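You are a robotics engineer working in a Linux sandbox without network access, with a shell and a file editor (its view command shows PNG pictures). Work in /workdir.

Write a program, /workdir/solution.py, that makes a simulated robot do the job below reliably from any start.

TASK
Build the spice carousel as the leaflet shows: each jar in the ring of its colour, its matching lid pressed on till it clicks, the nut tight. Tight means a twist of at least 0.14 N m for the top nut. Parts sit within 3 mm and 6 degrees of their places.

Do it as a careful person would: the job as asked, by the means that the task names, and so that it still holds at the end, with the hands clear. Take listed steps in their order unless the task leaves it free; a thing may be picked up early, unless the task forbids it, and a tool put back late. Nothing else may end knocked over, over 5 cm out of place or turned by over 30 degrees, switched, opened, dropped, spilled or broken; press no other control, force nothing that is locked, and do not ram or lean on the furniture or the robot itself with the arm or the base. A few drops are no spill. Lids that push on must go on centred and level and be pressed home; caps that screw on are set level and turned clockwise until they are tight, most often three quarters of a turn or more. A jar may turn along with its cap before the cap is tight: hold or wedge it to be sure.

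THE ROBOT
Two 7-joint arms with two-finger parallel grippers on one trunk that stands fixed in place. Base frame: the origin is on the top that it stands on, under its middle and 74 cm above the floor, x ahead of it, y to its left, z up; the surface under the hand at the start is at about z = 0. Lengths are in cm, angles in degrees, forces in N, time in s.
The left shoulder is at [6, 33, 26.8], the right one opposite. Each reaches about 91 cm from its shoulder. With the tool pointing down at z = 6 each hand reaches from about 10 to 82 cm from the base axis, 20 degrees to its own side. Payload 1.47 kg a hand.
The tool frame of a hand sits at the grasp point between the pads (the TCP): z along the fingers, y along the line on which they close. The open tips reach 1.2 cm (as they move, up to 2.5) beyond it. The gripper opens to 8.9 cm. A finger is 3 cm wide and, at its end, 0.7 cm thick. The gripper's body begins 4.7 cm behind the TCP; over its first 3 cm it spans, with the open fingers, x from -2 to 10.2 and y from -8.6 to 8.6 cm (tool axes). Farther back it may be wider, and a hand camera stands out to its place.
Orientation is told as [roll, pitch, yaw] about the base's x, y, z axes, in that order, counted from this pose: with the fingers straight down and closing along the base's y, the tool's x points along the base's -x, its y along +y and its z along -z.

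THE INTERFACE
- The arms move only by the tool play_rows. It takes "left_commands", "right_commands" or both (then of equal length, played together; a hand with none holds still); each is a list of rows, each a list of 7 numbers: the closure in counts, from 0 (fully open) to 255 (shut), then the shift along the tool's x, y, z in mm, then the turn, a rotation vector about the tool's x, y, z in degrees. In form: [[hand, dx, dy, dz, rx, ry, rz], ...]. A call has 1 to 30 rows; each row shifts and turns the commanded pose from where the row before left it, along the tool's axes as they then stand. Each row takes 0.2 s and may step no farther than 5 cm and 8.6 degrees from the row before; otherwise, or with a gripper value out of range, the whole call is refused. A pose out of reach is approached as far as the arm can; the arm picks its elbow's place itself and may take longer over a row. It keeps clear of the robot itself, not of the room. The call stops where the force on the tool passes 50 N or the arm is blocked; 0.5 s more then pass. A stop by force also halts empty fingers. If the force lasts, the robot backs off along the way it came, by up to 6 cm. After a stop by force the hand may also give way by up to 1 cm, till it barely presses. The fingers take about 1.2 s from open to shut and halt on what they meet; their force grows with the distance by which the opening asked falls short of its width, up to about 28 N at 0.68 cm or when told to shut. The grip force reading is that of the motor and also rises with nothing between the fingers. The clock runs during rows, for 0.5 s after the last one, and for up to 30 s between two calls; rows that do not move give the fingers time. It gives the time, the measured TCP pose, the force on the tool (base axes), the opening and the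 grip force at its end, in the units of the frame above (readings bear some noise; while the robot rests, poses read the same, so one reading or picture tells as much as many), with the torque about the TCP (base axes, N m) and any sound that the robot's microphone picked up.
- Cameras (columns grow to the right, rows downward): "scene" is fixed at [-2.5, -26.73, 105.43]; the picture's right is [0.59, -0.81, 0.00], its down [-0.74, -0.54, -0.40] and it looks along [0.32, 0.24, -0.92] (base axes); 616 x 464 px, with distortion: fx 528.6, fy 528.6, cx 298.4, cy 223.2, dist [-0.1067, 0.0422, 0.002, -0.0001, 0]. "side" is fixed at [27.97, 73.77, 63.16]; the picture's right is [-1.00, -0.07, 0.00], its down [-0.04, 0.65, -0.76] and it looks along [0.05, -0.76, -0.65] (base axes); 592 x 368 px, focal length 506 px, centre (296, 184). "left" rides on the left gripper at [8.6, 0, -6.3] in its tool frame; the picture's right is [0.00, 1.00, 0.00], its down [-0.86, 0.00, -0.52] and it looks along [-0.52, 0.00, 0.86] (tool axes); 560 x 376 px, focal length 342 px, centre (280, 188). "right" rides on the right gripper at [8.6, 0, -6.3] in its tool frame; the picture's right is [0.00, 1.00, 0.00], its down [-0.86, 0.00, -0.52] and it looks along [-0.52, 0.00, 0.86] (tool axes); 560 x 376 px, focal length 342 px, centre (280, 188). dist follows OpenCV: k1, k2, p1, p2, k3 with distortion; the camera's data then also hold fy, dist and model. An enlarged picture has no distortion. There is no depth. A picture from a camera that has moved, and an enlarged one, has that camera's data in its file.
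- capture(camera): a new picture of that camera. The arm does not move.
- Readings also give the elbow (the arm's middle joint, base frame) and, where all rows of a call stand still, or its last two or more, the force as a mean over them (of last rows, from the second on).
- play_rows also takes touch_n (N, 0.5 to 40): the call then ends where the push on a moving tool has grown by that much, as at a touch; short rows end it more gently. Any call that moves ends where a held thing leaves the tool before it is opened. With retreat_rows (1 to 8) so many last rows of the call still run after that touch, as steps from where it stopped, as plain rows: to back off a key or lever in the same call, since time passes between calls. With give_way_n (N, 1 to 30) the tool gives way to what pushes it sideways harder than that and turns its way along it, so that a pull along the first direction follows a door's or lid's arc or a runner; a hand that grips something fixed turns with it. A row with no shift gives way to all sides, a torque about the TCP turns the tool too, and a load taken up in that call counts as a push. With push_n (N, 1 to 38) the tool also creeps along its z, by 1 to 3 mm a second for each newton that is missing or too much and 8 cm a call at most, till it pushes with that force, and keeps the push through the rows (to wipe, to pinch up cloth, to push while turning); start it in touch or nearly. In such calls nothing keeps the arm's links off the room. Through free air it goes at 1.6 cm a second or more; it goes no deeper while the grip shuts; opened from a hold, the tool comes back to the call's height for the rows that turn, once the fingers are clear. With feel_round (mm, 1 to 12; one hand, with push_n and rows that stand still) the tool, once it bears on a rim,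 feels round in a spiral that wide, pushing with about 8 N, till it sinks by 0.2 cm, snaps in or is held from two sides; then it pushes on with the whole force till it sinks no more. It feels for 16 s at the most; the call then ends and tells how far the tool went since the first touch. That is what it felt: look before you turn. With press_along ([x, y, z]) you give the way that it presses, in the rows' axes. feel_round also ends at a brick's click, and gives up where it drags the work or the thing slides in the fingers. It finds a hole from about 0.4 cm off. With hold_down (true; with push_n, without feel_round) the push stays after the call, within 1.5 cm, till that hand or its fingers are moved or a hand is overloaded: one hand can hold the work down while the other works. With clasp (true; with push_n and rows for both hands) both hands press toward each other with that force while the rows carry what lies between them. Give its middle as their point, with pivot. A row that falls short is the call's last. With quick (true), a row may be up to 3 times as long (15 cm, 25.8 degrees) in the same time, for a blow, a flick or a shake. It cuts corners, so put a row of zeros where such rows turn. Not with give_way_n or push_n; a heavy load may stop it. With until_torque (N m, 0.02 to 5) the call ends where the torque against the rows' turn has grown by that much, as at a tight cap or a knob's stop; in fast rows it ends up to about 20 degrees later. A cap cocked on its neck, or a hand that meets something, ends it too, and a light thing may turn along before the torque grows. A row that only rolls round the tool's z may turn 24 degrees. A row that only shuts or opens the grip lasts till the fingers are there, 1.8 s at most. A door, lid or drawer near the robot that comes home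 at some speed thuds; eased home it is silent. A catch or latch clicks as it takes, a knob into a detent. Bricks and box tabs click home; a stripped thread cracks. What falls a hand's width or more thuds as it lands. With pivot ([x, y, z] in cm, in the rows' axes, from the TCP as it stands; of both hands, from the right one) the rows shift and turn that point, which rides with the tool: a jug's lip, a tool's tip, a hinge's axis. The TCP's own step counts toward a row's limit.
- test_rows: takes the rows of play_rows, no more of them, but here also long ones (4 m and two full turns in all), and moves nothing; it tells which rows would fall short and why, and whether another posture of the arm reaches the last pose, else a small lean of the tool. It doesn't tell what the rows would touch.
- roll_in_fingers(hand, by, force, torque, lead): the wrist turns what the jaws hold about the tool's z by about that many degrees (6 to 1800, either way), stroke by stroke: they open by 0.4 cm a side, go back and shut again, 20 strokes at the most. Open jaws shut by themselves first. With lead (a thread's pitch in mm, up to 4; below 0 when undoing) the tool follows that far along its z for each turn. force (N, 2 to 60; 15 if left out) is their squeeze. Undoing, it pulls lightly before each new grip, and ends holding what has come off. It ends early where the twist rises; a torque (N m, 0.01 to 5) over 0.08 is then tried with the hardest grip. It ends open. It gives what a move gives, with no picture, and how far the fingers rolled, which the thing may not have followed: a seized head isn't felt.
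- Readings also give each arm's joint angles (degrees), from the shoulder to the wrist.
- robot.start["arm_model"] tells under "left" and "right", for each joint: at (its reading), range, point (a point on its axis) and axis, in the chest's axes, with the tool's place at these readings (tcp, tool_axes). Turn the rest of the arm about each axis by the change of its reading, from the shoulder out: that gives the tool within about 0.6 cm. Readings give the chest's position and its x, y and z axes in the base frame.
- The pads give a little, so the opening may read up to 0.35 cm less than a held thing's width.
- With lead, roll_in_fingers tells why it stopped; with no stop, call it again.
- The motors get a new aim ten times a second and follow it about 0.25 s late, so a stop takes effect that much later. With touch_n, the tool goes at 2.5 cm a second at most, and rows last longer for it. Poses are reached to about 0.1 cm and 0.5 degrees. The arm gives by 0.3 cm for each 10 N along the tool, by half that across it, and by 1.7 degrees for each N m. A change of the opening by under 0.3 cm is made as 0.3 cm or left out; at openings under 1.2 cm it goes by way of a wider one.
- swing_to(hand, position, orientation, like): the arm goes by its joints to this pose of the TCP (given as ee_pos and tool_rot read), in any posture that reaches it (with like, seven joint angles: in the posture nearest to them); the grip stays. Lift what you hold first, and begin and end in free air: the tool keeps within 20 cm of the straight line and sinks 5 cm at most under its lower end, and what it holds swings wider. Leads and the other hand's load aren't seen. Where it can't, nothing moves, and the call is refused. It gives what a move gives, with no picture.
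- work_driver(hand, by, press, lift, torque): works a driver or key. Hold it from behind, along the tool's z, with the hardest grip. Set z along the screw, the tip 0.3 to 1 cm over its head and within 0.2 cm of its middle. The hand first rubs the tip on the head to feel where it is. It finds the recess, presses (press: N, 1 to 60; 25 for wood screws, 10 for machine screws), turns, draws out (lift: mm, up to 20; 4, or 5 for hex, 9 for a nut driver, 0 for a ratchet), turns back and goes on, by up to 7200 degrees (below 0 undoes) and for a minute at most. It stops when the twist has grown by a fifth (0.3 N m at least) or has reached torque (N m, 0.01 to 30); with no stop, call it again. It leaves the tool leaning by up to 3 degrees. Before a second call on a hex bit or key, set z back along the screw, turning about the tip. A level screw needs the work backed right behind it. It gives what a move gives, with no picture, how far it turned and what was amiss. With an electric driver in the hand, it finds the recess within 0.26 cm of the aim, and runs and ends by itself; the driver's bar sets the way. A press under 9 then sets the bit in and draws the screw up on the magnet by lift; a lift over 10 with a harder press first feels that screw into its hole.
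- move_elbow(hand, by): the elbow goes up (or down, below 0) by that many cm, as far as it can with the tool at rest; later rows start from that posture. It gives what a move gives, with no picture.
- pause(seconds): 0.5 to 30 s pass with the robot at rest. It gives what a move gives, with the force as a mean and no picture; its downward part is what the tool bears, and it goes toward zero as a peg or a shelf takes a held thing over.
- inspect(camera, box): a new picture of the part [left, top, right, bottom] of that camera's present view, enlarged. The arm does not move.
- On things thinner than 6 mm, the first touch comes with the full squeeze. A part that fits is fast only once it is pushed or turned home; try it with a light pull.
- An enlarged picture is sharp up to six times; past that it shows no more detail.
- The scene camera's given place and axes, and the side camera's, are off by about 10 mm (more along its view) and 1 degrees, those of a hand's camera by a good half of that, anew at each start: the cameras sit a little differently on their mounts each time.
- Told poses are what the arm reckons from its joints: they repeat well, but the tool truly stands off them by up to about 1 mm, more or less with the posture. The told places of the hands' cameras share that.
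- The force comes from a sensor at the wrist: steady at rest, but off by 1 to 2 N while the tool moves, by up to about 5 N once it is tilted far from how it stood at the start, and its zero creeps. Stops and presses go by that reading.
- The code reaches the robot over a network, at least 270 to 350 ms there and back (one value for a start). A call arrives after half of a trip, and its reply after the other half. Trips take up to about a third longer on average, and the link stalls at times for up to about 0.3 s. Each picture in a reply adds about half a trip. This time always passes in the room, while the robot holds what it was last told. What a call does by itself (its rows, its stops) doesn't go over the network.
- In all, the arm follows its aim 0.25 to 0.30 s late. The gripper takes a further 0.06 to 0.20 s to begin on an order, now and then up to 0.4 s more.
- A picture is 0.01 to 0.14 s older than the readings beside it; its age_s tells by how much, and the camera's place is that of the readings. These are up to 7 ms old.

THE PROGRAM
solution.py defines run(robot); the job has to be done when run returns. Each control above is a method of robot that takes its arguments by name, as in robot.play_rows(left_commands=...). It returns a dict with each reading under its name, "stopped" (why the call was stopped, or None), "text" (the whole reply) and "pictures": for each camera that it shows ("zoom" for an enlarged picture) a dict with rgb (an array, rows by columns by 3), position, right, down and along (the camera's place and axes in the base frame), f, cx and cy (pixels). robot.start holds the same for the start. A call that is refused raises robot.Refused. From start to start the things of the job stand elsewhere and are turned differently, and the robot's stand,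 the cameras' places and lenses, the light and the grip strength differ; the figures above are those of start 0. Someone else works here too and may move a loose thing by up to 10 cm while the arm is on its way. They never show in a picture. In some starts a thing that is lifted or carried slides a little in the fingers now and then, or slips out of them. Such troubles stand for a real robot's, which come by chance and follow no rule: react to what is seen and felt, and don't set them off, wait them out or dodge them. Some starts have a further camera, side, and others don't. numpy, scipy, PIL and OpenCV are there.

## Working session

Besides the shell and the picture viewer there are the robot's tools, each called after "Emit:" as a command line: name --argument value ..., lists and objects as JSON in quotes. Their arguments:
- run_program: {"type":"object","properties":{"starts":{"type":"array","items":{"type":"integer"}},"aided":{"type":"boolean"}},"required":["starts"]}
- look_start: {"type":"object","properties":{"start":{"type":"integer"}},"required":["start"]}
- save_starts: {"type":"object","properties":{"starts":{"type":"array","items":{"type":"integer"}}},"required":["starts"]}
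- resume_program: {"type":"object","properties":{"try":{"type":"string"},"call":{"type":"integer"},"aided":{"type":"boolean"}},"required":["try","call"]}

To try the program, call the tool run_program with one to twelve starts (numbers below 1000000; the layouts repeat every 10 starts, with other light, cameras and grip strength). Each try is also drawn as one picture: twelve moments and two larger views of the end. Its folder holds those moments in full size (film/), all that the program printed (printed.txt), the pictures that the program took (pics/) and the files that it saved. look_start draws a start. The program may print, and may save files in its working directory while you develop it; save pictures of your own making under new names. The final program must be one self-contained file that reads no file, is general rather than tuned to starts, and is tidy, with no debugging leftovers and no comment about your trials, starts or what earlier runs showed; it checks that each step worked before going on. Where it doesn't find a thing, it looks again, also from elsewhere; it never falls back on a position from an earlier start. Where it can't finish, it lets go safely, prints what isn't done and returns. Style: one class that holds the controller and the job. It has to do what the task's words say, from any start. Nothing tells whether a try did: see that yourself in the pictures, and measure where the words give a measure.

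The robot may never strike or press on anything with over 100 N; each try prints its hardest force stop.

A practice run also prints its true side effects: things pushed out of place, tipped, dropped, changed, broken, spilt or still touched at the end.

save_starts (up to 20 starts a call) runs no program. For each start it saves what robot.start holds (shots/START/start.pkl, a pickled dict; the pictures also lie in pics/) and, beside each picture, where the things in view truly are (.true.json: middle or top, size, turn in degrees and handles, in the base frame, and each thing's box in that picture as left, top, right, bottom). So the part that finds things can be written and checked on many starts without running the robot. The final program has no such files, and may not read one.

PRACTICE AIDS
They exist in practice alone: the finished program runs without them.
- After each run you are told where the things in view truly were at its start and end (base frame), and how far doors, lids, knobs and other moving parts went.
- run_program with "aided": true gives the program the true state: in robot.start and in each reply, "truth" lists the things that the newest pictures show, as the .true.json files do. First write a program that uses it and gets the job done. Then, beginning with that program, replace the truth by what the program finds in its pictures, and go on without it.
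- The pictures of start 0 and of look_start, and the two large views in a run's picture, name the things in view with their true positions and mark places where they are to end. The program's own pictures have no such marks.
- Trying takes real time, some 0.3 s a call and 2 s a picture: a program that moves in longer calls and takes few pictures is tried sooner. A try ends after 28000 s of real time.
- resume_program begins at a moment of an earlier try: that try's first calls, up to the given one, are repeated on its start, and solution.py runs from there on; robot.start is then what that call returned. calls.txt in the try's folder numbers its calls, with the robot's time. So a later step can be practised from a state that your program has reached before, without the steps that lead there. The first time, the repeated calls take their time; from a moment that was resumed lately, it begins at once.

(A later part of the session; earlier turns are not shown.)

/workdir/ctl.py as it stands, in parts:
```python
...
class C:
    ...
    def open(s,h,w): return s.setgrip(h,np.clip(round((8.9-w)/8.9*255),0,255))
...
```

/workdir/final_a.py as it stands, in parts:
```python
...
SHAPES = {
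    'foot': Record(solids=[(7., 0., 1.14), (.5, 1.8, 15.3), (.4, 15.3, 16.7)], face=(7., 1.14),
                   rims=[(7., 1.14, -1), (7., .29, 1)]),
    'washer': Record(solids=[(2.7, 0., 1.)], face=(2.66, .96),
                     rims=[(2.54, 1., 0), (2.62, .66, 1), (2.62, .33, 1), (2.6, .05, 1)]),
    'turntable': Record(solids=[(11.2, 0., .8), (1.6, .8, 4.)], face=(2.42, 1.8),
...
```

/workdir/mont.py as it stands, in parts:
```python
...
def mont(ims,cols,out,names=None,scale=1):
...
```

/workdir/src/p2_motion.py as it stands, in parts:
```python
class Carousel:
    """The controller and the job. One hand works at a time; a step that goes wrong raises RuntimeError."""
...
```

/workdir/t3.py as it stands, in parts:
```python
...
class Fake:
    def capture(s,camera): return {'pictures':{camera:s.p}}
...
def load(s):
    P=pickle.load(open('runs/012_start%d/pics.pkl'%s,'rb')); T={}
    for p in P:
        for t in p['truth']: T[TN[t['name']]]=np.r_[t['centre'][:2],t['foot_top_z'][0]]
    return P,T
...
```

```bash
cd /workdir && awk '$2>=270' runs/027_start9092/calls.txt | head -120 | tr '\n' ';'; echo; ls runs/027_start9092/pics/*.png | sed 's/.*\///' | tr '\n' ' '; cat build.py; cat lg.sh; cat ed.py; ls src
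```

```text
135 274.4 s play_rows;136 275.9 s play_rows;137 293.4 s play_rows;138 294.5 s play_rows;139 295.9 s play_rows;140 297.8 s play_rows;141 298.9 s play_rows;142 300.5 s play_rows;143 300.9 s test_rows;144 304.0 s play_rows;145 304.3 s capture;146 304.9 s test_rows;147 307.8 s play_rows;148 308.2 s capture;149 309.5 s play_rows;150 309.8 s test_rows;151 312.7 s play_rows;152 313.0 s capture;153 313.5 s test_rows;154 316.5 s play_rows;155 316.8 s capture;156 317.5 s test_rows;157 319.1 s play_rows;158 320.4 s play_rows;159 320.8 s capture;160 322.6 s play_rows;161 322.9 s test_rows;162 325.9 s play_rows;163 326.2 s capture;164 326.7 s test_rows;165 330.4 s play_rows;166 330.8 s capture;167 332.2 s play_rows;168 332.5 s test_rows;169 335.8 s play_rows;170 336.1 s capture;171 336.6 s test_rows;172 339.5 s play_rows;173 339.9 s capture;174 341.2 s play_rows;175 341.6 s test_rows;176 344.2 s play_rows;177 344.6 s capture;178 345.1 s test_rows;179 348.1 s play_rows;180 348.5 s capture;181 349.9 s play_rows;182 350.2 s test_rows;183 353.3 s play_rows;184 353.6 s capture;185 354.2 s test_rows;186 357.1 s play_rows;187 357.4 s capture;188 358.7 s play_rows;189 359.1 s test_rows;190 361.9 s play_rows;191 362.3 s capture;192 362.8 s test_rows;193 365.7 s play_rows;194 366.0 s capture;195 366.9 s test_rows;196 369.9 s play_rows;197 370.3 s test_rows;198 372.0 s play_rows;199 375.9 s play_rows;200 376.2 s capture;201 378.9 s play_rows;202 379.2 s test_rows;203 382.1 s play_rows;204 382.5 s capture;205 383.0 s test_rows;206 385.9 s play_rows;207 386.2 s capture;208 387.7 s play_rows;209 388.0 s test_rows;210 391.1 s play_rows;211 391.4 s capture;212 391.9 s test_rows;213 394.8 s play_rows;214 395.1 s capture;215 396.6 s play_rows;216 396.9 s test_rows;217 399.4 s play_rows;218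 399.7 s capture;219 400.2 s test_rows;220 403.1 s play_rows;221 403.5 s capture;222 404.9 s play_rows;223 405.2 s test_rows;224 409.1 s play_rows;225 409.4 s capture;226 409.9 s test_rows;227 412.8 s play_rows;228 413.1 s capture;229 414.6 s play_rows;230 415.0 s test_rows;231 417.3 s play_rows;232 417.6 s capture;233 418.2 s test_rows;234 421.1 s play_rows;235 421.4 s capture;236 422.1 s test_rows;237 426.8 s play_rows;238 427.9 s play_rows;239 428.3 s test_rows;240 431.7 s play_rows;241 432.1 s capture;242 432.6 s test_rows;243 435.4 s play_rows;244 435.8 s capture;245 437.3 s play_rows;246 437.8 s test_rows;247 441.1 s play_rows;248 441.4 s capture;249 441.9 s test_rows;250 444.8 s play_rows;251 445.1 s capture;252 445.8 s test_rows;253 449.1 s play_rows;254 450.2 s play_rows;
000_left.png 000_right.png 000_scene.png 000_side.png 005_left.png 007_left.png 010_left.png 012_left.png 015_left.png 017_left.png 020_left.png 025_right.png 027_right.png 030_right.png 032_right.png 035_right.png 037_right.png 040_right.png 045_right.png 049_right.png 054_right.png 059_right.png 068_right.png 070_right.png 081_right.png 085_right.png 089_right.png 093_right.png 097_right.png 104_right.png 107_right.png 115_right.png 119_right.png 123_right.png 131_right.png 133_right.png 141_right.png 145_right.png 149_right.png 156_right.png 158_right.png 174_right.png 177_right.png 182_right.png 185_right.png 189_right.png 194_right.png 197_right.png 201_right.png 204_right.png 209_right.png 212_right.png 216_right.png 219_right.png 223_right.png 227_right.png 233_left.png 238_left.png 241_left.png 245_left.png 248_left.png 252_left.png 256_left.png 260_left.png 263_left.png 267_left.png 270_left.png 277_right.png 280_right.png 284_right.png 287_right.png 294_left.png 297_left.png 301_left.png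 304_left.png 310_left.png 313_left.png 319_right.png 322_right.png 326_right.png 330_right.png 334_right.png 337_right.png 343_left.png 351_right.png 354_right.png 358_right.png 361_right.png 365_right.png import sys,re
src=''.join(open('/workdir/src/%s.py'%p).read() for p in('p1_head','p2_motion','p3_vision','p4_job'))
if __name__=='__main__':
    if 'final' in sys.argv: src=''.join(l for l in src.splitlines(True) if not l.rstrip().endswith('#D'))
    else: src+=open('/workdir/src/dev.py').read()+''.join(open(f).read() for f in sys.argv[1:])
    compile(src,'solution.py','exec'); open('/workdir/solution.py','w').write(src); print(len(src.splitlines()),'lines')
#!/bin/bash
# compact log viewer: lg.sh run [grep pattern]
grep -E '^ *[0-9]+ +[0-9.]+ ' runs/$1/log.txt | grep -E "${2:-.}" | sed -e 's/np.float32//g; s/  */ /g; s/, /,/g; s/ tilt 0//; s/-0\.0\b/0/g; s/\b0\././g; s/\[ /[/g; s/ \]/]/g' | cut -c1-${3:-150}
def sub(path, pairs):
    s=open(path).read()
    for a,b in pairs:
        assert s.count(a)==1,(path,a,s.count(a))
        s=s.replace(a,b)
    open(path,'w').write(s)
def cut(path,a,b,new):
    s=open(path).read(); i=s.index(a); k=s.index(b,i) if b else len(s); open(path,'w').write(s[:i]+new+s[k:])
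H,M,V,P=['src/%s.py'%n for n in('p1_head','p2_motion','p3_vision','p4_job')]
air.py
collect.py
dev.py
drop.py
p1_head.py
p2_motion.py
p3_vision.py
p4_job.py
reach.py
vis.py
```

```bash
cd /workdir && python3 - <<'E'
import glob,cv2,json
from mont import mont
ims=[];n=[]
for k in ('145','149','156','158','174','177','182','185','189'):
    f=f'runs/027_start9092/pics/{k}_right.png'
    j=json.load(open(f[:-3]+'json'))
    ims.append(cv2.imread(f)[...,::-1]);n.append(k+' '+str([round(x,1) for x in j['position']]))
mont(ims,3,'/tmp/p.png',n,1)
E
awk '$2>=215 && $2<=305' runs/027_start9092/calls.txt | tr '\n' ';'; cat src/dev.py
```

```text
106 217.9 s play_rows;107 218.2 s capture;108 220.1 s play_rows;109 220.5 s capture;110 222.0 s play_rows;111 223.1 s play_rows;112 228.5 s play_rows;113 232.6 s play_rows;114 234.1 s play_rows;115 235.4 s play_rows;116 235.7 s capture;117 236.3 s test_rows;118 237.8 s play_rows;119 240.7 s play_rows;120 241.2 s capture;121 242.4 s play_rows;122 247.3 s play_rows;123 247.6 s capture;124 253.5 s play_rows;125 255.1 s play_rows;126 256.4 s play_rows;127 256.7 s test_rows;128 261.6 s play_rows;129 261.9 s capture;130 264.0 s play_rows;131 264.3 s capture;132 266.3 s play_rows;133 267.4 s play_rows;134 268.8 s play_rows;135 274.4 s play_rows;136 275.9 s play_rows;137 293.4 s play_rows;138 294.5 s play_rows;139 295.9 s play_rows;140 297.8 s play_rows;141 298.9 s play_rows;142 300.5 s play_rows;143 300.9 s test_rows;144 304.0 s play_rows;145 304.3 s capture;146 304.9 s test_rows;

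# ---- development only
import pickle, copy, time, traceback
np.set_printoptions(suppress=True, linewidth=200, precision=2)
TN={'carousel foot':'foot','thrust washer':'washer','spice turntable':'turntable','bamboo sleeve':'sleeve','top nut':'nut'}
for a,b in zip('cayenne mace turmeric thyme poppy sumac nigella sesame'.split(),COLOURS): TN[a+' jar']=b+' jar'; TN[b+' jar lid']=b+' lid'
DEV=Record(t=0,n=0,truth={},snaps=[],job=None,where={},handled=set())
def log(*a):
    with open('log.txt','a') as f: print('%4d %6.1f'%(DEV.n,DEV.t),*a,file=f)
def bare(t):
    return Record(**{k:copy.copy(v) for k,v in vars(t).items() if k not in('views','finds')},views=[])
def err(t):
    T=DEV.truth.get(t.name)
    if T is None: return ''
    h=SHAPES[t.kind].solids[-1][2] if t.kind!='nut' else 3.5
    return 'err %s tilt %s'%((t.pos+t.rot[:,2]*h/2-T['centre']).round(2).tolist(),T['tilt'])
def lean(R): return np.degrees(R[:2,2]).round(1).tolist()
def note(tag,job,t=None,match=0,before=None,extra=''):
    if tag=='survey':
        log('survey',len(job.things),job.mount['left'].round(3),job.mount['right'].round(3),'leaflet %.1f'%job.leaflet)
        for t in job.things.values(): log('   ',t.name,t.pos.round(2),len(t.views),err(t))
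    elif tag=='held':
        log('  held',t.name,'m %.2f'%match,'off',t.offset.round(2),'d',(t.offset-before[0]).round(2),'lean',lean(t.rot),'op',job.reading('opening'),err(t))
    else:
        log(' ',tag,t.name,'m %.2f'%match,t.pos.round(2),'d',(t.pos-before).round(2) if before is not None else '','lean',lean(t.rot),'yaw %.1f'%bearing([0,0],t.rot[:,0]),err(t),extra)
def watch(j):
    for n,T in DEV.truth.items():
        old=DEV.where.get(n); DEV.where[n]=T; t=j.things.get(n)
        if old and (t is None or t.state=='loose') and n not in DEV.handled and (np.linalg.norm(np.subtract(T['centre'],old['centre']))>.35 or abs(T['tilt']-old['tilt'])>8): log('WATCH',n,old['centre'],'->',T['centre'],'tilt',T['tilt'])
        DEV.handled.discard(n)
    if j.held: DEV.handled.add(j.held.name)
class Spy:
    def __init__(s,robot): s.r=robot; s.start=robot.start; s.Refused=robot.Refused
    def __getattr__(s,name):
        def f(**kw):
            r=getattr(s.r,name)(**kw); DEV.n+=1; j=DEV.job; h=j.hand
            if name=='test_rows':
                if 'fall short' in r['text']: log('    test:',r['text'][:200].replace('\n',' '))
                return r
            DEV.t=r.get('time_s',DEV.t)
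            if name=='capture':
                T=r.get('truth') or []; DEV.truth={TN.get(t['name'],t['name']):t for t in (T['things'] if isinstance(T,dict) else T)}
                DEV.snaps.append(dict(n=DEV.n,hand=kw['camera'],state={k:v for k,v in j.state.items() if k not in('pictures','text','truth')},truth=DEV.truth,
                    pic={k:v for k,v in r['pictures'][kw['camera']].items() if k!='rgb'},things={k:bare(t) for k,t in j.things.items()},mount=dict(j.mount),rings=j.rings))
                watch(j)
                if len(DEV.snaps)%10==0: pickle.dump(DEV.snaps,open('snaps.pkl','wb'))
            else:
                extra=[l[:230] for l in r['text'].split('\n') if not l.startswith(('left_','right_','chest','time_s','stops so far','hardest press')) and 'joints allow' not in l]
                with open('moves.txt','a') as o: print('%4d %6.1f'%(DEV.n,DEV.t),name,h,len(kw.get(h+'_commands',[])),{k:v for k,v in kw.items() if 'commands' not in k},r[h+'_ee_pos'],r[h+'_tool_rot'],'F',r[h+'_ft_force'],'T',r[h+'_ft_torque'],'op',r[h+'_opening'],r[h+'_gripper_force'],'J',[round(x) for x in r[h+'_joint angles']],extra,file=o)
                extra=[l for l in extra if 'as much as was asked' not in l and 'hardest press' not in l]
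                if extra: log('    >>',extra)
            return r
        return f
def run(robot):
    DEV.job=Carousel(Spy(robot)); t0=time.time()
    try: DEV.job.run()
    except Exception: print(traceback.format_exc()[-900:])
    pickle.dump(DEV.snaps,open('snaps.pkl','wb')); log('END real %.0f'%(time.time()-t0))
```

View /tmp/p.png

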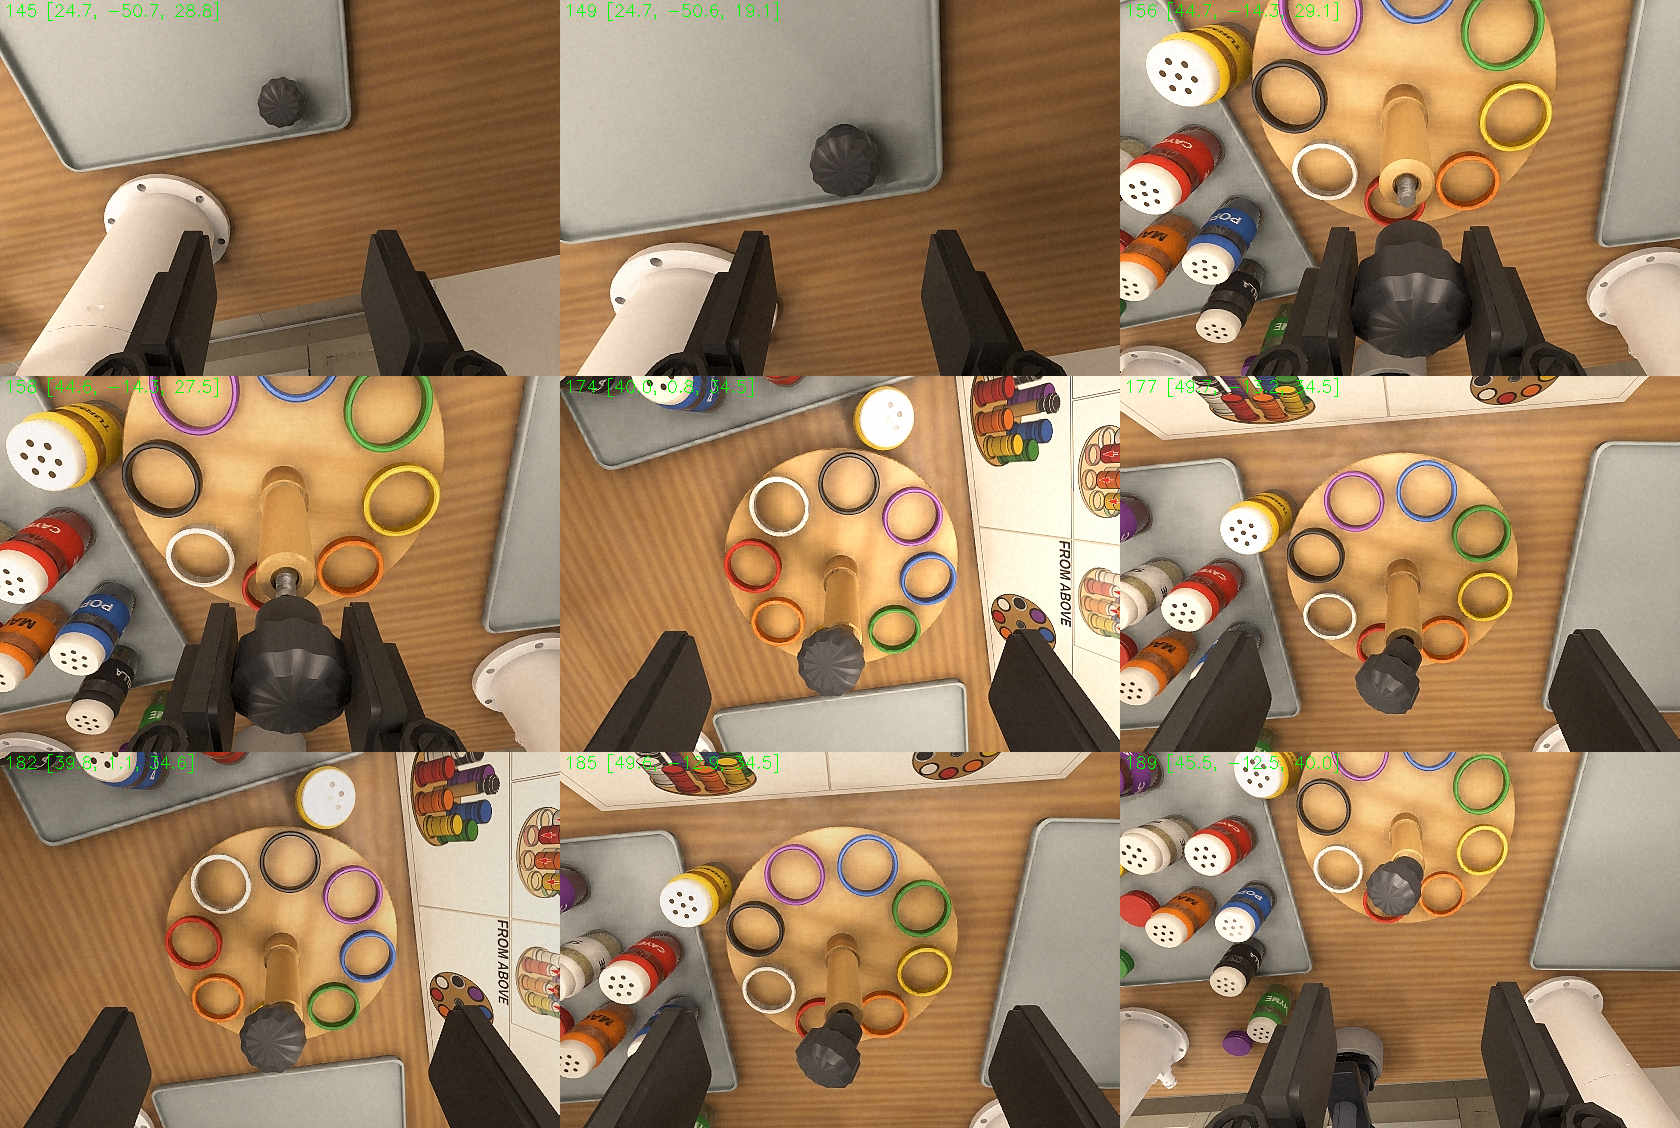

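```bash
cd /workdir && cat > src/upto_nut.py <<'E'

_next=Carousel.next_part
def next_part(self,tries):
    n=_next(self,tries)
    return n if n in SHAPES else None
Carousel.next_part=next_part
E
python3 build.py src/upto_nut.py
```

```text
1522 lines
```

Emit:
run_program --starts '[9092,11094]' --aided true

```text
start 9092: the program ran to its end; ended at 466 s after 145 calls; force stops 0; side effects: none; picture: runs/028_start9092/film.png
truly, at the start (base frame, cm): carousel foot middle [36.2, -11.8, 8.4], turned 98.0 degrees; thrust washer middle [18.3, -32.5, 0.9], turned -96.0 degrees; spice turntable middle [32.9, -42.3, 2.4], turned -96.0 degrees; bamboo sleeve middle [17.0, -40.6, 4.6], turned -96.0 degrees; cayenne jar middle [36.4, 7.1, 4.4], turned -90.0 degrees; mace jar middle [28.8, 14.7, 4.4], turned -90.0 degrees; turmeric jar middle [42.8, 0.3, 4.0], turned 64.0 degrees; thyme jar middle [12.8, 9.2, 4.0], turned 36.0 degrees; poppy jar middle [28.8, 7.1, 4.4], turned -90.0 degrees; sumac jar middle [44.0, 14.7, 4.4], turned -90.0 degrees; nigella jar middle [21.4, 10.6, 4.4], turned -19.0 degrees; sesame jar middle [37.1, 13.6, 4.4], turned 125.0 degrees; top nut middle [16.2, -48.0, 2.2], turned -96.0 degrees; red jar lid middle [28.8, 22.3, 1.2], turned -90.0 degrees; orange jar lid middle [44.0, 29.9, 1.2], turned -90.0 degrees; yellow jar lid middle [35.3, 22.9, 1.2], turned -157.0 degrees
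truly, at the end (base frame, cm): carousel foot middle [36.2, -11.8, 8.4], turned 98.0 degrees; thrust washer middle [36.2, -11.8, 2.3], turned -99.0 degrees; spice turntable middle [36.1, -11.8, 4.8], turned -111.0 degrees; bamboo sleeve middle [36.1, -11.8, 11.0], turned -97.0 degrees; cayenne jar middle [36.4, 7.1, 4.4], turned -90.0 degrees; mace jar middle [28.8, 14.7, 4.4], turned -90.0 degrees; turmeric jar middle [42.8, 0.3, 4.0], turned 64.0 degrees; thyme jar middle [12.8, 9.2, 4.0], turned 36.0 degrees; poppy jar middle [28.8, 7.1, 4.4], turned -90.0 degrees; sumac jar middle [44.0, 14.7, 4.4], turned -90.0 degrees; nigella jar middle [21.4, 10.6, 4.4], turned -19.0 degrees; sesame jar middle [37.1, 13.6, 4.4], turned 125.0 degrees; top nut middle [36.2, -11.8, 17.1], turned -91.0 degrees; red jar lid middle [28.8, 22.3, 1.2], turned -90.0 degrees; orange jar lid middle [44.0, 29.9, 1.2], turned -90.0 degrees; yellow jar lid middle [35.3, 22.9, 1.2], turned -157.0 degrees
Not done: red jar, orange jar, yellow jar, green jar, blue jar, purple jar, black jar, white jar, red lid, orange lid, yellow lid, green lid, blue lid, purple lid, black lid, white lid.

start 11094: the program ran to its end; ended at 462 s after 147 calls; force stops 0; side effects: none; picture: runs/028_start11094/film.png
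truly, at the start (base frame, cm): carousel foot middle [41.4, -14.3, 8.4], turned 84.0 degrees; thrust washer middle [23.2, -33.9, 0.9], turned -67.0 degrees; spice turntable middle [40.0, -37.5, 2.4], turned -88.0 degrees; bamboo sleeve middle [16.0, -34.3, 4.2], turned 135.0 degrees; cayenne jar middle [41.4, 7.1, 4.4], turned -90.0 degrees; mace jar middle [31.7, 0.6, 4.0], turned 3.0 degrees; turmeric jar middle [49.0, 7.1, 4.4], turned -90.0 degrees; thyme jar middle [10.8, 4.8, 4.0], turned 125.0 degrees; poppy jar middle [35.4, 11.0, 4.4], turned -173.0 degrees; sumac jar middle [49.0, 14.7, 4.4], turned -90.0 degrees; nigella jar middle [11.0, 12.6, 4.0], turned 39.0 degrees; sesame jar middle [41.4, 14.7, 4.4], turned -90.0 degrees; top nut middle [24.2, -45.5, 2.2], turned -88.0 degrees; red jar lid middle [33.8, 22.3, 1.2], turned -90.0 degrees; orange jar lid middle [49.0, 29.9, 1.2], turned -90.0 degrees; yellow jar lid middle [41.4, 22.3, 1.2], turned -90.0 degrees
truly, at the end (base frame, cm): carousel foot middle [41.4, -14.3, 8.4], turned 85.0 degrees; thrust washer middle [41.3, -14.3, 2.3], turned -66.0 degrees; spice turntable middle [41.4, -14.2, 4.8], turned -88.0 degrees; bamboo sleeve middle [41.3, -14.3, 11.0], turned 138.0 degrees; cayenne jar middle [41.4, 7.1, 4.4], turned -90.0 degrees; mace jar middle [31.7, 0.6, 4.0], turned 3.0 degrees; turmeric jar middle [49.0, 7.1, 4.4], turned -90.0 degrees; thyme jar middle [10.8, 4.8, 4.0], turned 125.0 degrees; poppy jar middle [35.4, 11.0, 4.4], turned -173.0 degrees; sumac jar middle [49.0, 14.7, 4.4], turned -90.0 degrees; nigella jar middle [11.0, 12.6, 4.0], turned 39.0 degrees; sesame jar middle [41.4, 14.7, 4.4], turned -90.0 degrees; top nut middle [41.4, -14.3, 17.1], turned -84.0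 degrees; red jar lid middle [33.8, 22.3, 1.2], turned -90.0 degrees; orange jar lid middle [49.0, 29.9, 1.2], turned -90.0 degrees; yellow jar lid middle [41.4, 22.3, 1.2], turned -90.0 degrees
Not done: red jar, orange jar, yellow jar, green jar, blue jar, purple jar, black jar, white jar, red lid, orange lid, yellow lid, green lid, blue lid, purple lid, black lid, white lid.
```

```bash
cd /workdir && cp final_a.py solution.py && for s in 9092 11094; do echo == $s; ./lg.sh 028_start$s 'nut|>>' 200 | tail -22; tail -16 runs/028_start$s/moves.txt | cut -c1-330; done
```

```text
== 9092
 32 54.0 nut [16.33 -48.23 .5] 4 err [.13,-.23,.05]
 120 252.5 PICK nut right nut None 0 -196 rise .0 cost 3.3 [16.33 -48.23 .5]
 123 257.8 sight nut m .75 [16.34 -48.15 .51] d [.02 .08 .01] lean [.0,.0] yaw -8.2 err [.14,-.15,.06] [.61]
 126 264.4 sight nut m .83 [16.35 -48.14 .52] d [.01 .01 .01] lean [.0,.0] yaw -8.2 err [.15,-.14,.07] [.56]
 130 273.4 BRING nut 0 -195 [36.35 -11.91 16.15]
 132 279.4 held nut m .78 off [-.02 .03 3.21] d [-.02 .02 -.07] lean [.8,-.4] op 3.52 err [.22,-.07,.19]
 134 282.7 held nut m .79 off [-.02 .03 3.25] d [.01 -. .04] lean [-.1,.1] op 3.52 err [.15,-.12,.13] tilt 1
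 138 341.8 >> ['fingers rolled: 720.0','strokes: 6']
 139 396.3 >> ['fingers rolled: 720.0','strokes: 6']
 140 459.5 >> ['fingers rolled: 691.0','strokes: 7','stopped: the twist at the wrist rose to the torque asked for']
 140 459.5 nut 2131.0 [36.2 -11.8 18.85 .7 1.5 -189.9]
 124  259.4 play_rows right 1 {} [16.36, -48.25, 22.58] [0.3, 0.1, 163.8] F [-0.2, 0.4, -0.2] T [-0.07, -0.02, -0.01] op 5.01 0.2 J [-51, -65, -3, 162, -3, 82, -36] []
 125  264.4 play_rows right 20 {'touch_n': 5} [16.38, -48.08, 12.76] [0.1, -0.2, 164.3] F [-0.2, 0.5, 0.1] T [-0.08, -0.02, -0.02] op 5.01 0.0 J [-52, -63, -4, 178, -4, 65, -36] []
 127  270.4 play_rows right 18 {'touch_n': 4} [16.37, -48.07, 3.82] [-0.2, 0.1, 164.3] F [0.0, 0.3, -0.2] T [-0.05, 0.01, -0.01] op 5.01 0.1 J [-10, -81, -79, 180, -79, 81, 5] []
 128  272.1 play_rows right 1 {} [16.37, -48.06, 3.8] [-0.2, 0.1, 164.3] F [0.0, 0.6, 0.3] T [-0.04, 0.01, 0.0] op 3.52 28.0 J [-10, -81, -79, 180, -79, 81, 5] []
 129  273.4 play_rows right 2 {} [16.4, -48.05, 5.3] [-0.2, 0.2, 164.3] F [-0.1, 0.1, -0.6] T [-0.02, -0.02, -0.01] op 3.52 27.1 J [-10, -84, -74, 179, -74, 84, 5] []
 131  279.4 play_rows right 20 {} [36.32, -12.06, 22.75] [-0.4, 0.0, 164.7] F [0.0, 0.1, -0.5] T [-0.02, 0.0, -0.02] op 3.52 28.0 J [41, -20, -6, 137, -2, 62, 52] []
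 133  282.7 play_rows right 4 {'touch_n': 5} [36.23, -11.8, 21.23] [-0.2, 0.7, 164.7] F [0.1, 0.4, -0.5] T [-0.05, 0.02, 0.0] op 3.52 27.9 J [41, -19, -6, 139, -3, 60, 53] []
 135  284.8 play_rows right 2 {'touch_n': 5} [36.37, -11.91, 20.35] [-0.2, 0.6, 165.2] F [-0.2, 0.2, -0.4] T [-0.03, -0.02, -0.01] op 3.52 27.9 J [41, -18, -6, 140, -3, 58, 52] []
 136  285.8 play_rows right 1 {} [36.23, -11.8, 20.53] [-0.2, 0.7, 164.7] F [-0.1, 0.2, -0.5] T [-0.04, -0.01, 0.0] op 3.52 27.8 J [41, -18, -6, 140, -3, 58, 53] []
 137  288.3 play_rows right 16 {'touch_n': 4} [36.38, -11.85, 19.54] [-0.3, 0.6, 164.6] F [3.2, 1.0, -1.0] T [-0.03, 0.03, -0.01] op 3.52 27.7 J [41, -18, -6, 140, -2, 56, 52] ["stopped in row 9 (right hand): the force on the tool changed by as much as was asked; the commanded pose now lies on the row's line, as far along as the
 138  341.8 roll_in_fingers right 0 {'hand': 'right', 'by': 720, 'force': 20, 'lead': np.float64(1.25), 'torque': 0.2} [36.22, -11.81, 19.23] [0.3, 0.9, 164.1] F [-0.1, 0.1, -0.6] T [-0.02, -0.02, -0.01] op 5.2 0.1 J [21, -18, 13, 141, 4, 56, 48] ['fingers rolled: 720.0', 'strokes: 6']
 139  396.3 roll_in_fingers right 0 {'hand': 'right', 'by': 720, 'force': 20, 'lead': np.float64(1.25), 'torque': 0.2} [36.23, -11.82, 19.02] [0.2, 1.5, 163.1] F [-0.3, 0.3, -0.4] T [-0.05, -0.04, -0.01] op 5.2 0.0 J [2, -21, 32, 141, 11, 56, 43] ['fingers rolled: 720.0', 'strokes: 6']
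 140  459.5 roll_in_fingers right 0 {'hand': 'right', 'by': 720, 'force': 20, 'lead': np.float64(1.25), 'torque': 0.2} [36.2, -11.8, 18.85] [0.7, 1.5, 170.1] F [-0.2, -0.1, -0.2] T [0.01, -0.04, -0.01] op 5.2 0.0 J [2, -20, 32, 141, 11, 56, 36] ['fingers rolled: 691.0', 'strokes: 7', 'stopped: the twist at the wrist rose to the 
 141  460.6 play_rows right 1 {} [36.2, -11.8, 18.85] [0.7, 1.5, 170.1] F [-0.5, -0.2, -0.3] T [0.02, -0.07, -0.01] op 5.2 0.0 J [2, -20, 32, 141, 11, 56, 36] []
 142  461.7 play_rows right 1 {} [36.14, -11.77, 22.87] [0.6, 1.6, 170.1] F [0.0, 0.1, -0.2] T [-0.02, 0.0, -0.03] op 5.2 0.0 J [2, -23, 30, 137, 11, 63, 36] []
 145  465.7 play_rows right 11 {} [29.96, -55.04, 29.94] [-0.3, 0.3, -120.0] F [0.1, -0.1, 0.2] T [0.0, 0.02, -0.01] op 5.2 0.1 J [3, -38, -34, 132, -20, 82, -82] []
== 11094
 34 58.8 nut [24.04 -45.58 .47] 4 err [-.16,-.08,.02]
 122 257.5 PICK nut right nut None 0 -180 rise .0 cost .3 [24.04 -45.58 .47]
 125 263.2 sight nut m .72 [24.15 -45.62 .48] d [.11 -.05 .01] lean [.0,.0] yaw -18.4 err [-.05,-.12,.03] [.73]
 128 270.4 sight nut m .80 [24.15 -45.63 .51] d [-.01 -. .03] lean [.0,.0] yaw -18.6 err [-.05,-.13,.06] [.6]
 132 278.2 BRING nut 0 -182 [41.31 -14.54 16.15]
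 134 283.0 held nut m .89 off [.05 .15 3.11] d [.03 .15 -.12] lean [.9,.1] op 3.57 err [-.06,-.14,.2]
 136 285.2 held nut m .93 off [.05 .18 3.14] d [. .03 .03] lean [-.2,.2] op 3.57 err [-.11,-.21,.24] tilt 1
 140 345.3 >> ['fingers rolled: 720.0','strokes: 6']
 141 398.9 >> ['fingers rolled: 720.0','strokes: 6']
 142 453.1 >> ['fingers rolled: 659.0','strokes: 6','stopped: the twist at the wrist rose to the torque asked for']
 142 453.1 nut 2099.0 [41.28 -14.29 18.71 -.9 -1. -294.2]
 126  265.6 play_rows right 1 {} [24.15, -45.66, 22.54] [0.0, -0.1, -179.7] F [0.1, -0.3, -0.2] T [0.04, 0.04, 0.0] op 4.96 0.1 J [-14, -56, -17, 158, -14, 78, -20] []
 127  270.4 play_rows right 20 {'touch_n': 5} [24.11, -45.66, 12.68] [-0.1, -0.1, -179.7] F [0.2, -0.3, 0.0] T [0.06, 0.04, -0.01] op 4.96 0.1 J [-16, -50, -22, 172, -20, 58, -20] []
 129  275.4 play_rows right 18 {'touch_n': 4} [24.14, -45.64, 3.72] [-0.1, -0.1, 179.9] F [0.2, -0.7, -0.2] T [0.09, 0.04, -0.01] op 4.96 0.0 J [-17, -27, -27, 178, -25, 29, -19] []
 130  276.9 play_rows right 1 {} [24.13, -45.64, 3.74] [-0.1, -0.1, 179.8] F [0.0, -0.7, 0.1] T [0.09, 0.04, 0.0] op 3.57 27.7 J [-17, -27, -27, 178, -25, 29, -19] []
 131  278.2 play_rows right 2 {} [24.11, -45.62, 5.34] [0.0, 0.1, 179.8] F [-0.2, -0.4, -0.6] T [0.05, -0.01, -0.01] op 3.57 28.0 J [-18, -33, -26, 178, -24, 35, -19] []
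 133  283.0 play_rows right 18 {} [41.37, -14.5, 22.56] [-0.1, -0.2, 177.7] F [-0.3, 0.1, -0.3] T [-0.02, -0.04, 0.0] op 3.57 28.1 J [5, -14, 21, 131, 6, 62, 25] []
 135  285.2 play_rows right 3 {'touch_n': 5} [41.21, -14.33, 21.13] [0.0, 0.7, 177.8] F [-0.1, -0.4, -0.4] T [0.05, 0.0, 0.0] op 3.57 28.5 J [6, -14, 21, 134, 6, 59, 26] []
 137  287.0 play_rows right 2 {'touch_n': 5} [41.22, -14.34, 20.37] [-0.6, 0.7, 177.2] F [-0.2, 0.1, -0.3] T [-0.02, -0.02, -0.01] op 3.57 28.2 J [6, -14, 21, 135, 6, 57, 26] []
 138  288.1 play_rows right 1 {} [41.22, -14.34, 20.33] [0.0, 0.8, 177.8] F [0.0, -0.2, -0.7] T [0.03, 0.01, 0.0] op 3.57 28.0 J [6, -13, 21, 134, 5, 58, 26] []
 139  290.5 play_rows right 15 {'touch_n': 4} [41.23, -14.32, 19.44] [0.0, 0.7, 177.8] F [-0.1, -0.1, 0.0] T [-0.01, 0.05, 0.0] op 3.57 28.2 J [6, -13, 22, 135, 5, 56, 26] ["stopped in row 8 (right hand): the force on the tool changed by as much as was asked; the commanded pose now lies on the row's line, as far along as the too
 140  345.3 roll_in_fingers right 0 {'hand': 'right', 'by': 720, 'force': 20, 'lead': np.float64(1.25), 'torque': 0.2} [41.31, -14.32, 19.2] [-0.1, 0.6, 177.1] F [-0.3, -0.5, 0.0] T [0.06, -0.03, -0.01] op 5.21 0.1 J [-14, -15, 40, 135, 11, 56, 22] ['fingers rolled: 720.0', 'strokes: 6']
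 141  398.9 roll_in_fingers right 0 {'hand': 'right', 'by': 720, 'force': 20, 'lead': np.float64(1.25), 'torque': 0.2} [41.28, -14.3, 18.95] [-0.7, 1.4, 175.7] F [0.0, -0.4, -0.4] T [0.06, -0.01, -0.01] op 5.21 0.1 J [-12, -15, 38, 136, 11, 55, 23] ['fingers rolled: 720.0', 'strokes: 6']
 142  453.1 roll_in_fingers right 0 {'hand': 'right', 'by': 720, 'force': 20, 'lead': np.float64(1.25), 'torque': 0.2} [41.28, -14.29, 18.71] [-0.9, -1.0, 65.8] F [-0.1, -0.4, -0.2] T [0.05, -0.03, 0.0] op 5.27 0.1 J [-35, -23, 59, 136, 23, 58, 124] ['fingers rolled: 659.0', 'strokes: 6', 'stopped: the twist at the wrist rose to
 143  454.8 play_rows right 1 {} [41.28, -14.29, 18.71] [-0.9, -0.9, 65.8] F [-0.2, -0.4, -0.1] T [0.04, -0.03, 0.0] op 5.0 0.0 J [-35, -23, 59, 136, 23, 58, 124] []
 144  455.8 play_rows right 1 {} [41.17, -14.36, 22.72] [-1.0, -1.0, 65.7] F [0.1, -0.6, -0.4] T [0.08, 0.04, -0.01] op 5.0 0.1 J [-33, -26, 54, 132, 24, 65, 123] []
 147  462.0 play_rows right 22 {} [30.14, -55.01, 29.99] [-0.3, 0.0, -119.8] F [0.4, -1.1, -0.4] T [0.14, 0.06, -0.01] op 5.0 0.1 J [-6, -34, -28, 132, -16, 80, -87] []
```

```bash
cd /workdir && awk '$2>=250 && $2<=640' runs/027_start11094/calls.txt | sed 's/play_rows/p/; s/test_rows/t/; s/capture/C/; s/ s / /' | tr '\n' ';'
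```

```text
126 250.6 p;127 255.5 p;128 255.8 C;129 260.7 p;130 262.3 p;131 263.6 p;132 263.9 t;133 268.4 p;134 268.7 C;135 270.6 p;136 270.9 C;137 272.8 p;138 273.8 p;139 275.4 p;140 286.1 p;141 287.5 p;142 305.0 p;143 306.1 p;144 307.5 p;145 308.9 p;146 310.0 p;147 311.7 p;148 312.0 t;149 314.8 p;150 315.1 C;151 315.8 t;152 318.6 p;153 318.9 C;154 320.3 p;155 320.6 t;156 323.5 p;157 323.8 C;158 324.3 t;159 327.1 p;160 327.4 C;161 328.1 t;162 330.0 p;163 331.2 p;164 331.5 C;165 332.8 p;166 335.5 p;167 335.8 C;168 340.6 p;169 342.3 p;170 343.8 p;171 344.1 t;172 346.2 p;173 346.5 C;174 347.1 t;175 351.8 p;176 352.1 C;177 352.8 t;178 356.7 p;179 357.0 C;180 357.6 t;181 359.0 p;182 359.3 C;183 361.0 p;184 361.4 C;185 362.9 p;186 364.0 p;187 365.5 p;188 373.0 p;189 374.7 p;190 392.2 p;191 393.2 p;192 394.7 p;193 396.7 p;194 397.7 p;195 399.6 p;196 399.9 t;197 403.0 p;198 403.3 C;199 403.9 t;200 406.8 p;201 407.1 C;202 408.4 p;203 408.8 t;204 411.6 p;205 411.9 C;206 412.4 t;207 415.3 p;208 415.6 C;209 416.3 t;210 418.0 p;211 419.4 p;212 419.8 C;213 421.0 p;214 423.5 p;215 423.8 C;216 428.9 p;217 430.3 p;218 431.9 p;219 432.3 t;220 434.4 p;221 434.7 C;222 435.4 t;223 440.1 p;224 440.4 C;225 441.0 t;226 444.9 p;227 445.2 C;228 445.8 t;229 452.1 p;230 452.4 C;231 453.0 t;232 460.0 p;233 460.4 C;234 461.0 t;235 465.7 p;236 466.0 C;237 466.9 t;238 469.5 p;239 474.2 p;240 474.5 C;241 479.5 p;242 481.5 p;243 482.9 p;244 484.9 p;245 486.8 p;246 487.1 t;247 490.0 p;248 490.3 C;249 490.9 t;250 494.6 p;251 494.9 C;252 496.3 p;253 496.6 t;254 499.5 p;255 499.8 C;256 500.3 t;257 503.2 p;258 503.5 C;259 504.2 t;260 505.9 p;261 509.1 p;262 509.5 C;263 512.1 p;264 512.5 t;265 516.1 p;266 516.5 C;267 517.0 t;268 519.8 p;269 520.1 C;270 521.5 p;271 521.8 t;272 524.3 p;273 524.6 C;274 525.2 t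;275 528.1 p;276 528.4 C;277 529.7 p;278 530.1 t;279 533.8 p;280 534.1 C;281 534.6 t;282 537.4 p;283 537.7 C;284 538.5 t;285 540.2 p;286 542.0 p;287 542.4 C;288 543.7 p;289 548.7 p;290 549.1 C;291 553.7 p;292 555.4 p;293 556.7 p;294 557.0 t;295 560.5 p;296 560.8 C;297 562.9 p;298 563.2 C;299 564.7 p;300 565.8 p;301 568.0 p;302 585.7 p;303 587.2 p;
```

```bash
cd /workdir && cat > probe.py <<'E'
def run(robot):
    s=robot.start
    print([l[:330] for l in s['text'].split('\n') if not l.startswith(('left_','chest','right_joint','right_elbow'))])
    r=robot.capture(camera='right')
    T=r.get('truth') or []
    for t in (T['things'] if isinstance(T,dict) else T):
        if t['name'] in('top nut','carousel foot','bamboo sleeve'): print(t['name'],t['centre'],t.get('tilt'))
E
cp probe.py solution.py
```

```text
(no output)
```

Emit:
resume_program --try "027_start9092" --call 134 --aided true

```text
start 9092: the program ran to its end; ended at 269 s after 1 calls; force stops 0; side effects: sc nut is still touched; picture: runs/029_start9092/film.png
truly, at the start (base frame, cm): carousel foot middle [36.2, -11.8, 8.4], turned 98.0 degrees; thrust washer middle [18.3, -32.5, 0.9], turned -96.0 degrees; spice turntable middle [32.9, -42.3, 2.4], turned -96.0 degrees; bamboo sleeve middle [17.0, -40.6, 4.6], turned -96.0 degrees; cayenne jar middle [36.4, 7.1, 4.4], turned -90.0 degrees; mace jar middle [28.8, 14.7, 4.4], turned -90.0 degrees; turmeric jar middle [42.8, 0.3, 4.0], turned 64.0 degrees; thyme jar middle [12.8, 9.2, 4.0], turned 36.0 degrees; poppy jar middle [28.8, 7.1, 4.4], turned -90.0 degrees; sumac jar middle [44.0, 14.7, 4.4], turned -90.0 degrees; nigella jar middle [21.4, 10.6, 4.4], turned -19.0 degrees; sesame jar middle [37.1, 13.6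, 4.4], turned 125.0 degrees; top nut middle [16.2, -48.0, 2.2], turned -96.0 degrees; red jar lid middle [28.8, 22.3, 1.2], turned -90.0 degrees; orange jar lid middle [44.0, 29.9, 1.2], turned -90.0 degrees; yellow jar lid middle [35.3, 22.9, 1.2], turned -157.0 degrees
truly, at the end (base frame, cm): carousel foot middle [36.2, -11.8, 8.4], turned 98.0 degrees; thrust washer middle [36.1, -11.8, 2.3], turned -95.0 degrees; spice turntable middle [36.1, -11.8, 4.8], turned -111.0 degrees; bamboo sleeve middle [36.1, -11.8, 11.0], turned -97.0 degrees; cayenne jar middle [36.4, 7.1, 4.4], turned -90.0 degrees; mace jar middle [28.8, 14.7, 4.4], turned -90.0 degrees; turmeric jar middle [42.8, 0.3, 4.0], turned 64.0 degrees; thyme jar middle [12.8, 9.2, 4.0], turned 36.0 degrees; poppy jar middle [28.8, 7.1, 4.4], turned -90.0 degrees; sumac jar middle [44.0, 14.7, 4.4], turned -90.0 degrees; nigella jar middle [21.4, 10.6, 4.4], turned -19.0 degrees; sesame jar middle [37.1, 13.6, 4.4], turned 125.0 degrees; top nut middle [35.7, -11.7, 18.4], turned -95.0 degrees; red jar lid middle [28.8, 22.3, 1.2], turned -90.0 degrees; orange jar lid middle [44.0, 29.9, 1.2], turned -90.0 degrees; yellow jar lid middle [35.3, 22.9, 1.2], turned -157.0 degrees
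['time_s: 268.8', 'right_ee_pos: [35.82, -11.8, 20.06]', 'right_tool_rot: [-0.3, 2.2, 165.0]', 'right_ft_force: [0.1, 0.4, 0.3]', 'right_ft_torque: [-0.08, -0.05, -0.02]', 'right_opening: 3.52', 'right_gripper_force: 28.1', "right joints allow a turn about the tool's z of: [130.0, -280.0]", "stopped in row 3 (right hand): the force on the tool changed by as much as was asked; the commanded pose now lies on the row's line, as far along as the tool got"]
carousel foot [36.2, -11.8, 8.4] 0
bamboo sleeve [36.1, -11.8, 11.0] 0
top nut [35.7, -11.7, 18.4] 2
```

Emit:
resume_program --try "027_start9092" --call 135 --aided true

```text
start 9092: the program ran to its end; ended at 275 s after 1 calls; force stops 0; side effects: sc nut is still touched; picture: runs/030_start9092/film.png
truly, at the start (base frame, cm): carousel foot middle [36.2, -11.8, 8.4], turned 98.0 degrees; thrust washer middle [18.3, -32.5, 0.9], turned -96.0 degrees; spice turntable middle [32.9, -42.3, 2.4], turned -96.0 degrees; bamboo sleeve middle [17.0, -40.6, 4.6], turned -96.0 degrees; cayenne jar middle [36.4, 7.1, 4.4], turned -90.0 degrees; mace jar middle [28.8, 14.7, 4.4], turned -90.0 degrees; turmeric jar middle [42.8, 0.3, 4.0], turned 64.0 degrees; thyme jar middle [12.8, 9.2, 4.0], turned 36.0 degrees; poppy jar middle [28.8, 7.1, 4.4], turned -90.0 degrees; sumac jar middle [44.0, 14.7, 4.4], turned -90.0 degrees; nigella jar middle [21.4, 10.6, 4.4], turned -19.0 degrees; sesame jar middle [37.1, 13.6, 4.4], turned 125.0 degrees; top nut middle [16.2, -48.0, 2.2], turned -96.0 degrees; red jar lid middle [28.8, 22.3, 1.2], turned -90.0 degrees; orange jar lid middle [44.0, 29.9, 1.2], turned -90.0 degrees; yellow jar lid middle [35.3, 22.9, 1.2], turned -157.0 degrees
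truly, at the end (base frame, cm): spice turntable middle [36.1, -11.8, 4.8], turned -111.0 degrees; bamboo sleeve middle [36.1, -11.8, 11.0], turned -97.0 degrees; cayenne jar middle [36.4, 7.1, 4.4], turned -90.0 degrees; mace jar middle [28.8, 14.7, 4.4], turned -90.0 degrees; turmeric jar middle [42.8, 0.3, 4.0], turned 64.0 degrees; thyme jar middle [12.8, 9.2, 4.0], turned 36.0 degrees; poppy jar middle [28.8, 7.1, 4.4], turned -90.0 degrees; sumac jar middle [44.0, 14.7, 4.4], turned -90.0 degrees; nigella jar middle [21.4, 10.6, 4.4], turned -19.0 degrees; sesame jar middle [37.1, 13.6, 4.4], turned 125.0 degrees; top nut middle [36.2, -11.8, 17.9], turned -95.0 degrees; red jar lid middle [28.8, 22.3, 1.2], turned -90.0 degrees; orange jar lid middle [44.0, 29.9, 1.2], turned -90.0 degrees; yellow jar lid middle [35.3, 22.9, 1.2], turned -157.0 degrees; green jar lid middle [21.2, 29.9, 1.2], turned -90.0 degrees; blue jar lid middle [44.0, 22.3, 1.2], turned -90.0 degrees
['time_s: 274.4', 'right_ee_pos: [36.34, -11.87, 19.49]', 'right_tool_rot: [0.2, 1.4, 164.8]', 'right_ft_force: [-0.2, 0.4, 0.5]', 'right_mean force: [-0.62, -0.21, 6.51]', 'right_ft_torque: [0.0, -0.02, -0.02]', 'right_opening: 3.52', 'right_gripper_force: 28.2', "right joints allow a turn about the tool's z of: [130.0, -270.0]", 'the right tool went since the first touch: [0.46, -0.14, -0.58]', 'stopped in row 3 (right hand): it sank and bears again, or is held from two sides; the commanded pose is now the measured one']
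bamboo sleeve [36.1, -11.8, 11.0] 0
top nut [36.2, -11.8, 17.9] 0
```

Emit:
resume_program --try "027_start9092" --call 137 --aided true

```text
start 9092: the program ran to its end; ended at 294 s after 1 calls; force stops 0; side effects: sc nut is still touched; picture: runs/031_start9092/film.png
truly, at the start (base frame, cm): carousel foot middle [36.2, -11.8, 8.4], turned 98.0 degrees; thrust washer middle [18.3, -32.5, 0.9], turned -96.0 degrees; spice turntable middle [32.9, -42.3, 2.4], turned -96.0 degrees; bamboo sleeve middle [17.0, -40.6, 4.6], turned -96.0 degrees; cayenne jar middle [36.4, 7.1, 4.4], turned -90.0 degrees; mace jar middle [28.8, 14.7, 4.4], turned -90.0 degrees; turmeric jar middle [42.8, 0.3, 4.0], turned 64.0 degrees; thyme jar middle [12.8, 9.2, 4.0], turned 36.0 degrees; poppy jar middle [28.8, 7.1, 4.4], turned -90.0 degrees; sumac jar middle [44.0, 14.7, 4.4], turned -90.0 degrees; nigella jar middle [21.4, 10.6, 4.4], turned -19.0 degrees; sesame jar middle [37.1, 13.6, 4.4], turned 125.0 degrees; top nut middle [16.2, -48.0, 2.2], turned -96.0 degrees; red jar lid middle [28.8, 22.3, 1.2], turned -90.0 degrees; orange jar lid middle [44.0, 29.9, 1.2], turned -90.0 degrees; yellow jar lid middle [35.3, 22.9, 1.2], turned -157.0 degrees
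truly, at the end (base frame, cm): spice turntable middle [36.1, -11.7, 4.8], turned -110.0 degrees; bamboo sleeve middle [36.1, -11.7, 11.0], turned -96.0 degrees; cayenne jar middle [36.4, 7.1, 4.4], turned -90.0 degrees; mace jar middle [28.8, 14.7, 4.4], turned -90.0 degrees; turmeric jar middle [42.8, 0.3, 4.0], turned 64.0 degrees; thyme jar middle [12.8, 9.2, 4.0], turned 36.0 degrees; poppy jar middle [28.8, 7.1, 4.4], turned -90.0 degrees; sumac jar middle [44.0, 14.7, 4.4], turned -90.0 degrees; nigella jar middle [21.4, 10.6, 4.4], turned -19.0 degrees; sesame jar middle [37.1, 13.6, 4.4], turned 125.0 degrees; top nut middle [36.1, -11.7, 17.9], turned -93.0 degrees; red jar lid middle [28.8, 22.3, 1.2], turned -90.0 degrees; orange jar lid middle [44.0, 29.9, 1.2], turned -90.0 degrees; yellow jar lid middle [35.3, 22.9, 1.2], turned -157.0 degrees; green jar lid middle [21.2, 29.9, 1.2], turned -90.0 degrees; blue jar lid middle [44.0, 22.3, 1.2], turned -90.0 degrees
['time_s: 293.4', 'right_ee_pos: [36.31, -11.76, 19.51]', 'right_tool_rot: [0.3, 2.0, 166.4]', 'right_ft_force: [2.1, -9.5, 8.2]', 'right_mean force: [0.38, 0.42, 7.44]', 'right_ft_torque: [-0.24, -0.05, 0.0]', 'right_opening: 3.52', 'right_gripper_force: 28.2', "right joints allow a turn about the tool's z of: [130.0, -270.0]", 'the right tool went since the first touch: [-0.04, 0.11, 0.02]']
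bamboo sleeve [36.1, -11.7, 11.0] 0
top nut [36.1, -11.7, 17.9] 0
```

```bash
cd /workdir && cp final_a.py solution.py
```

```text
(no output)
```

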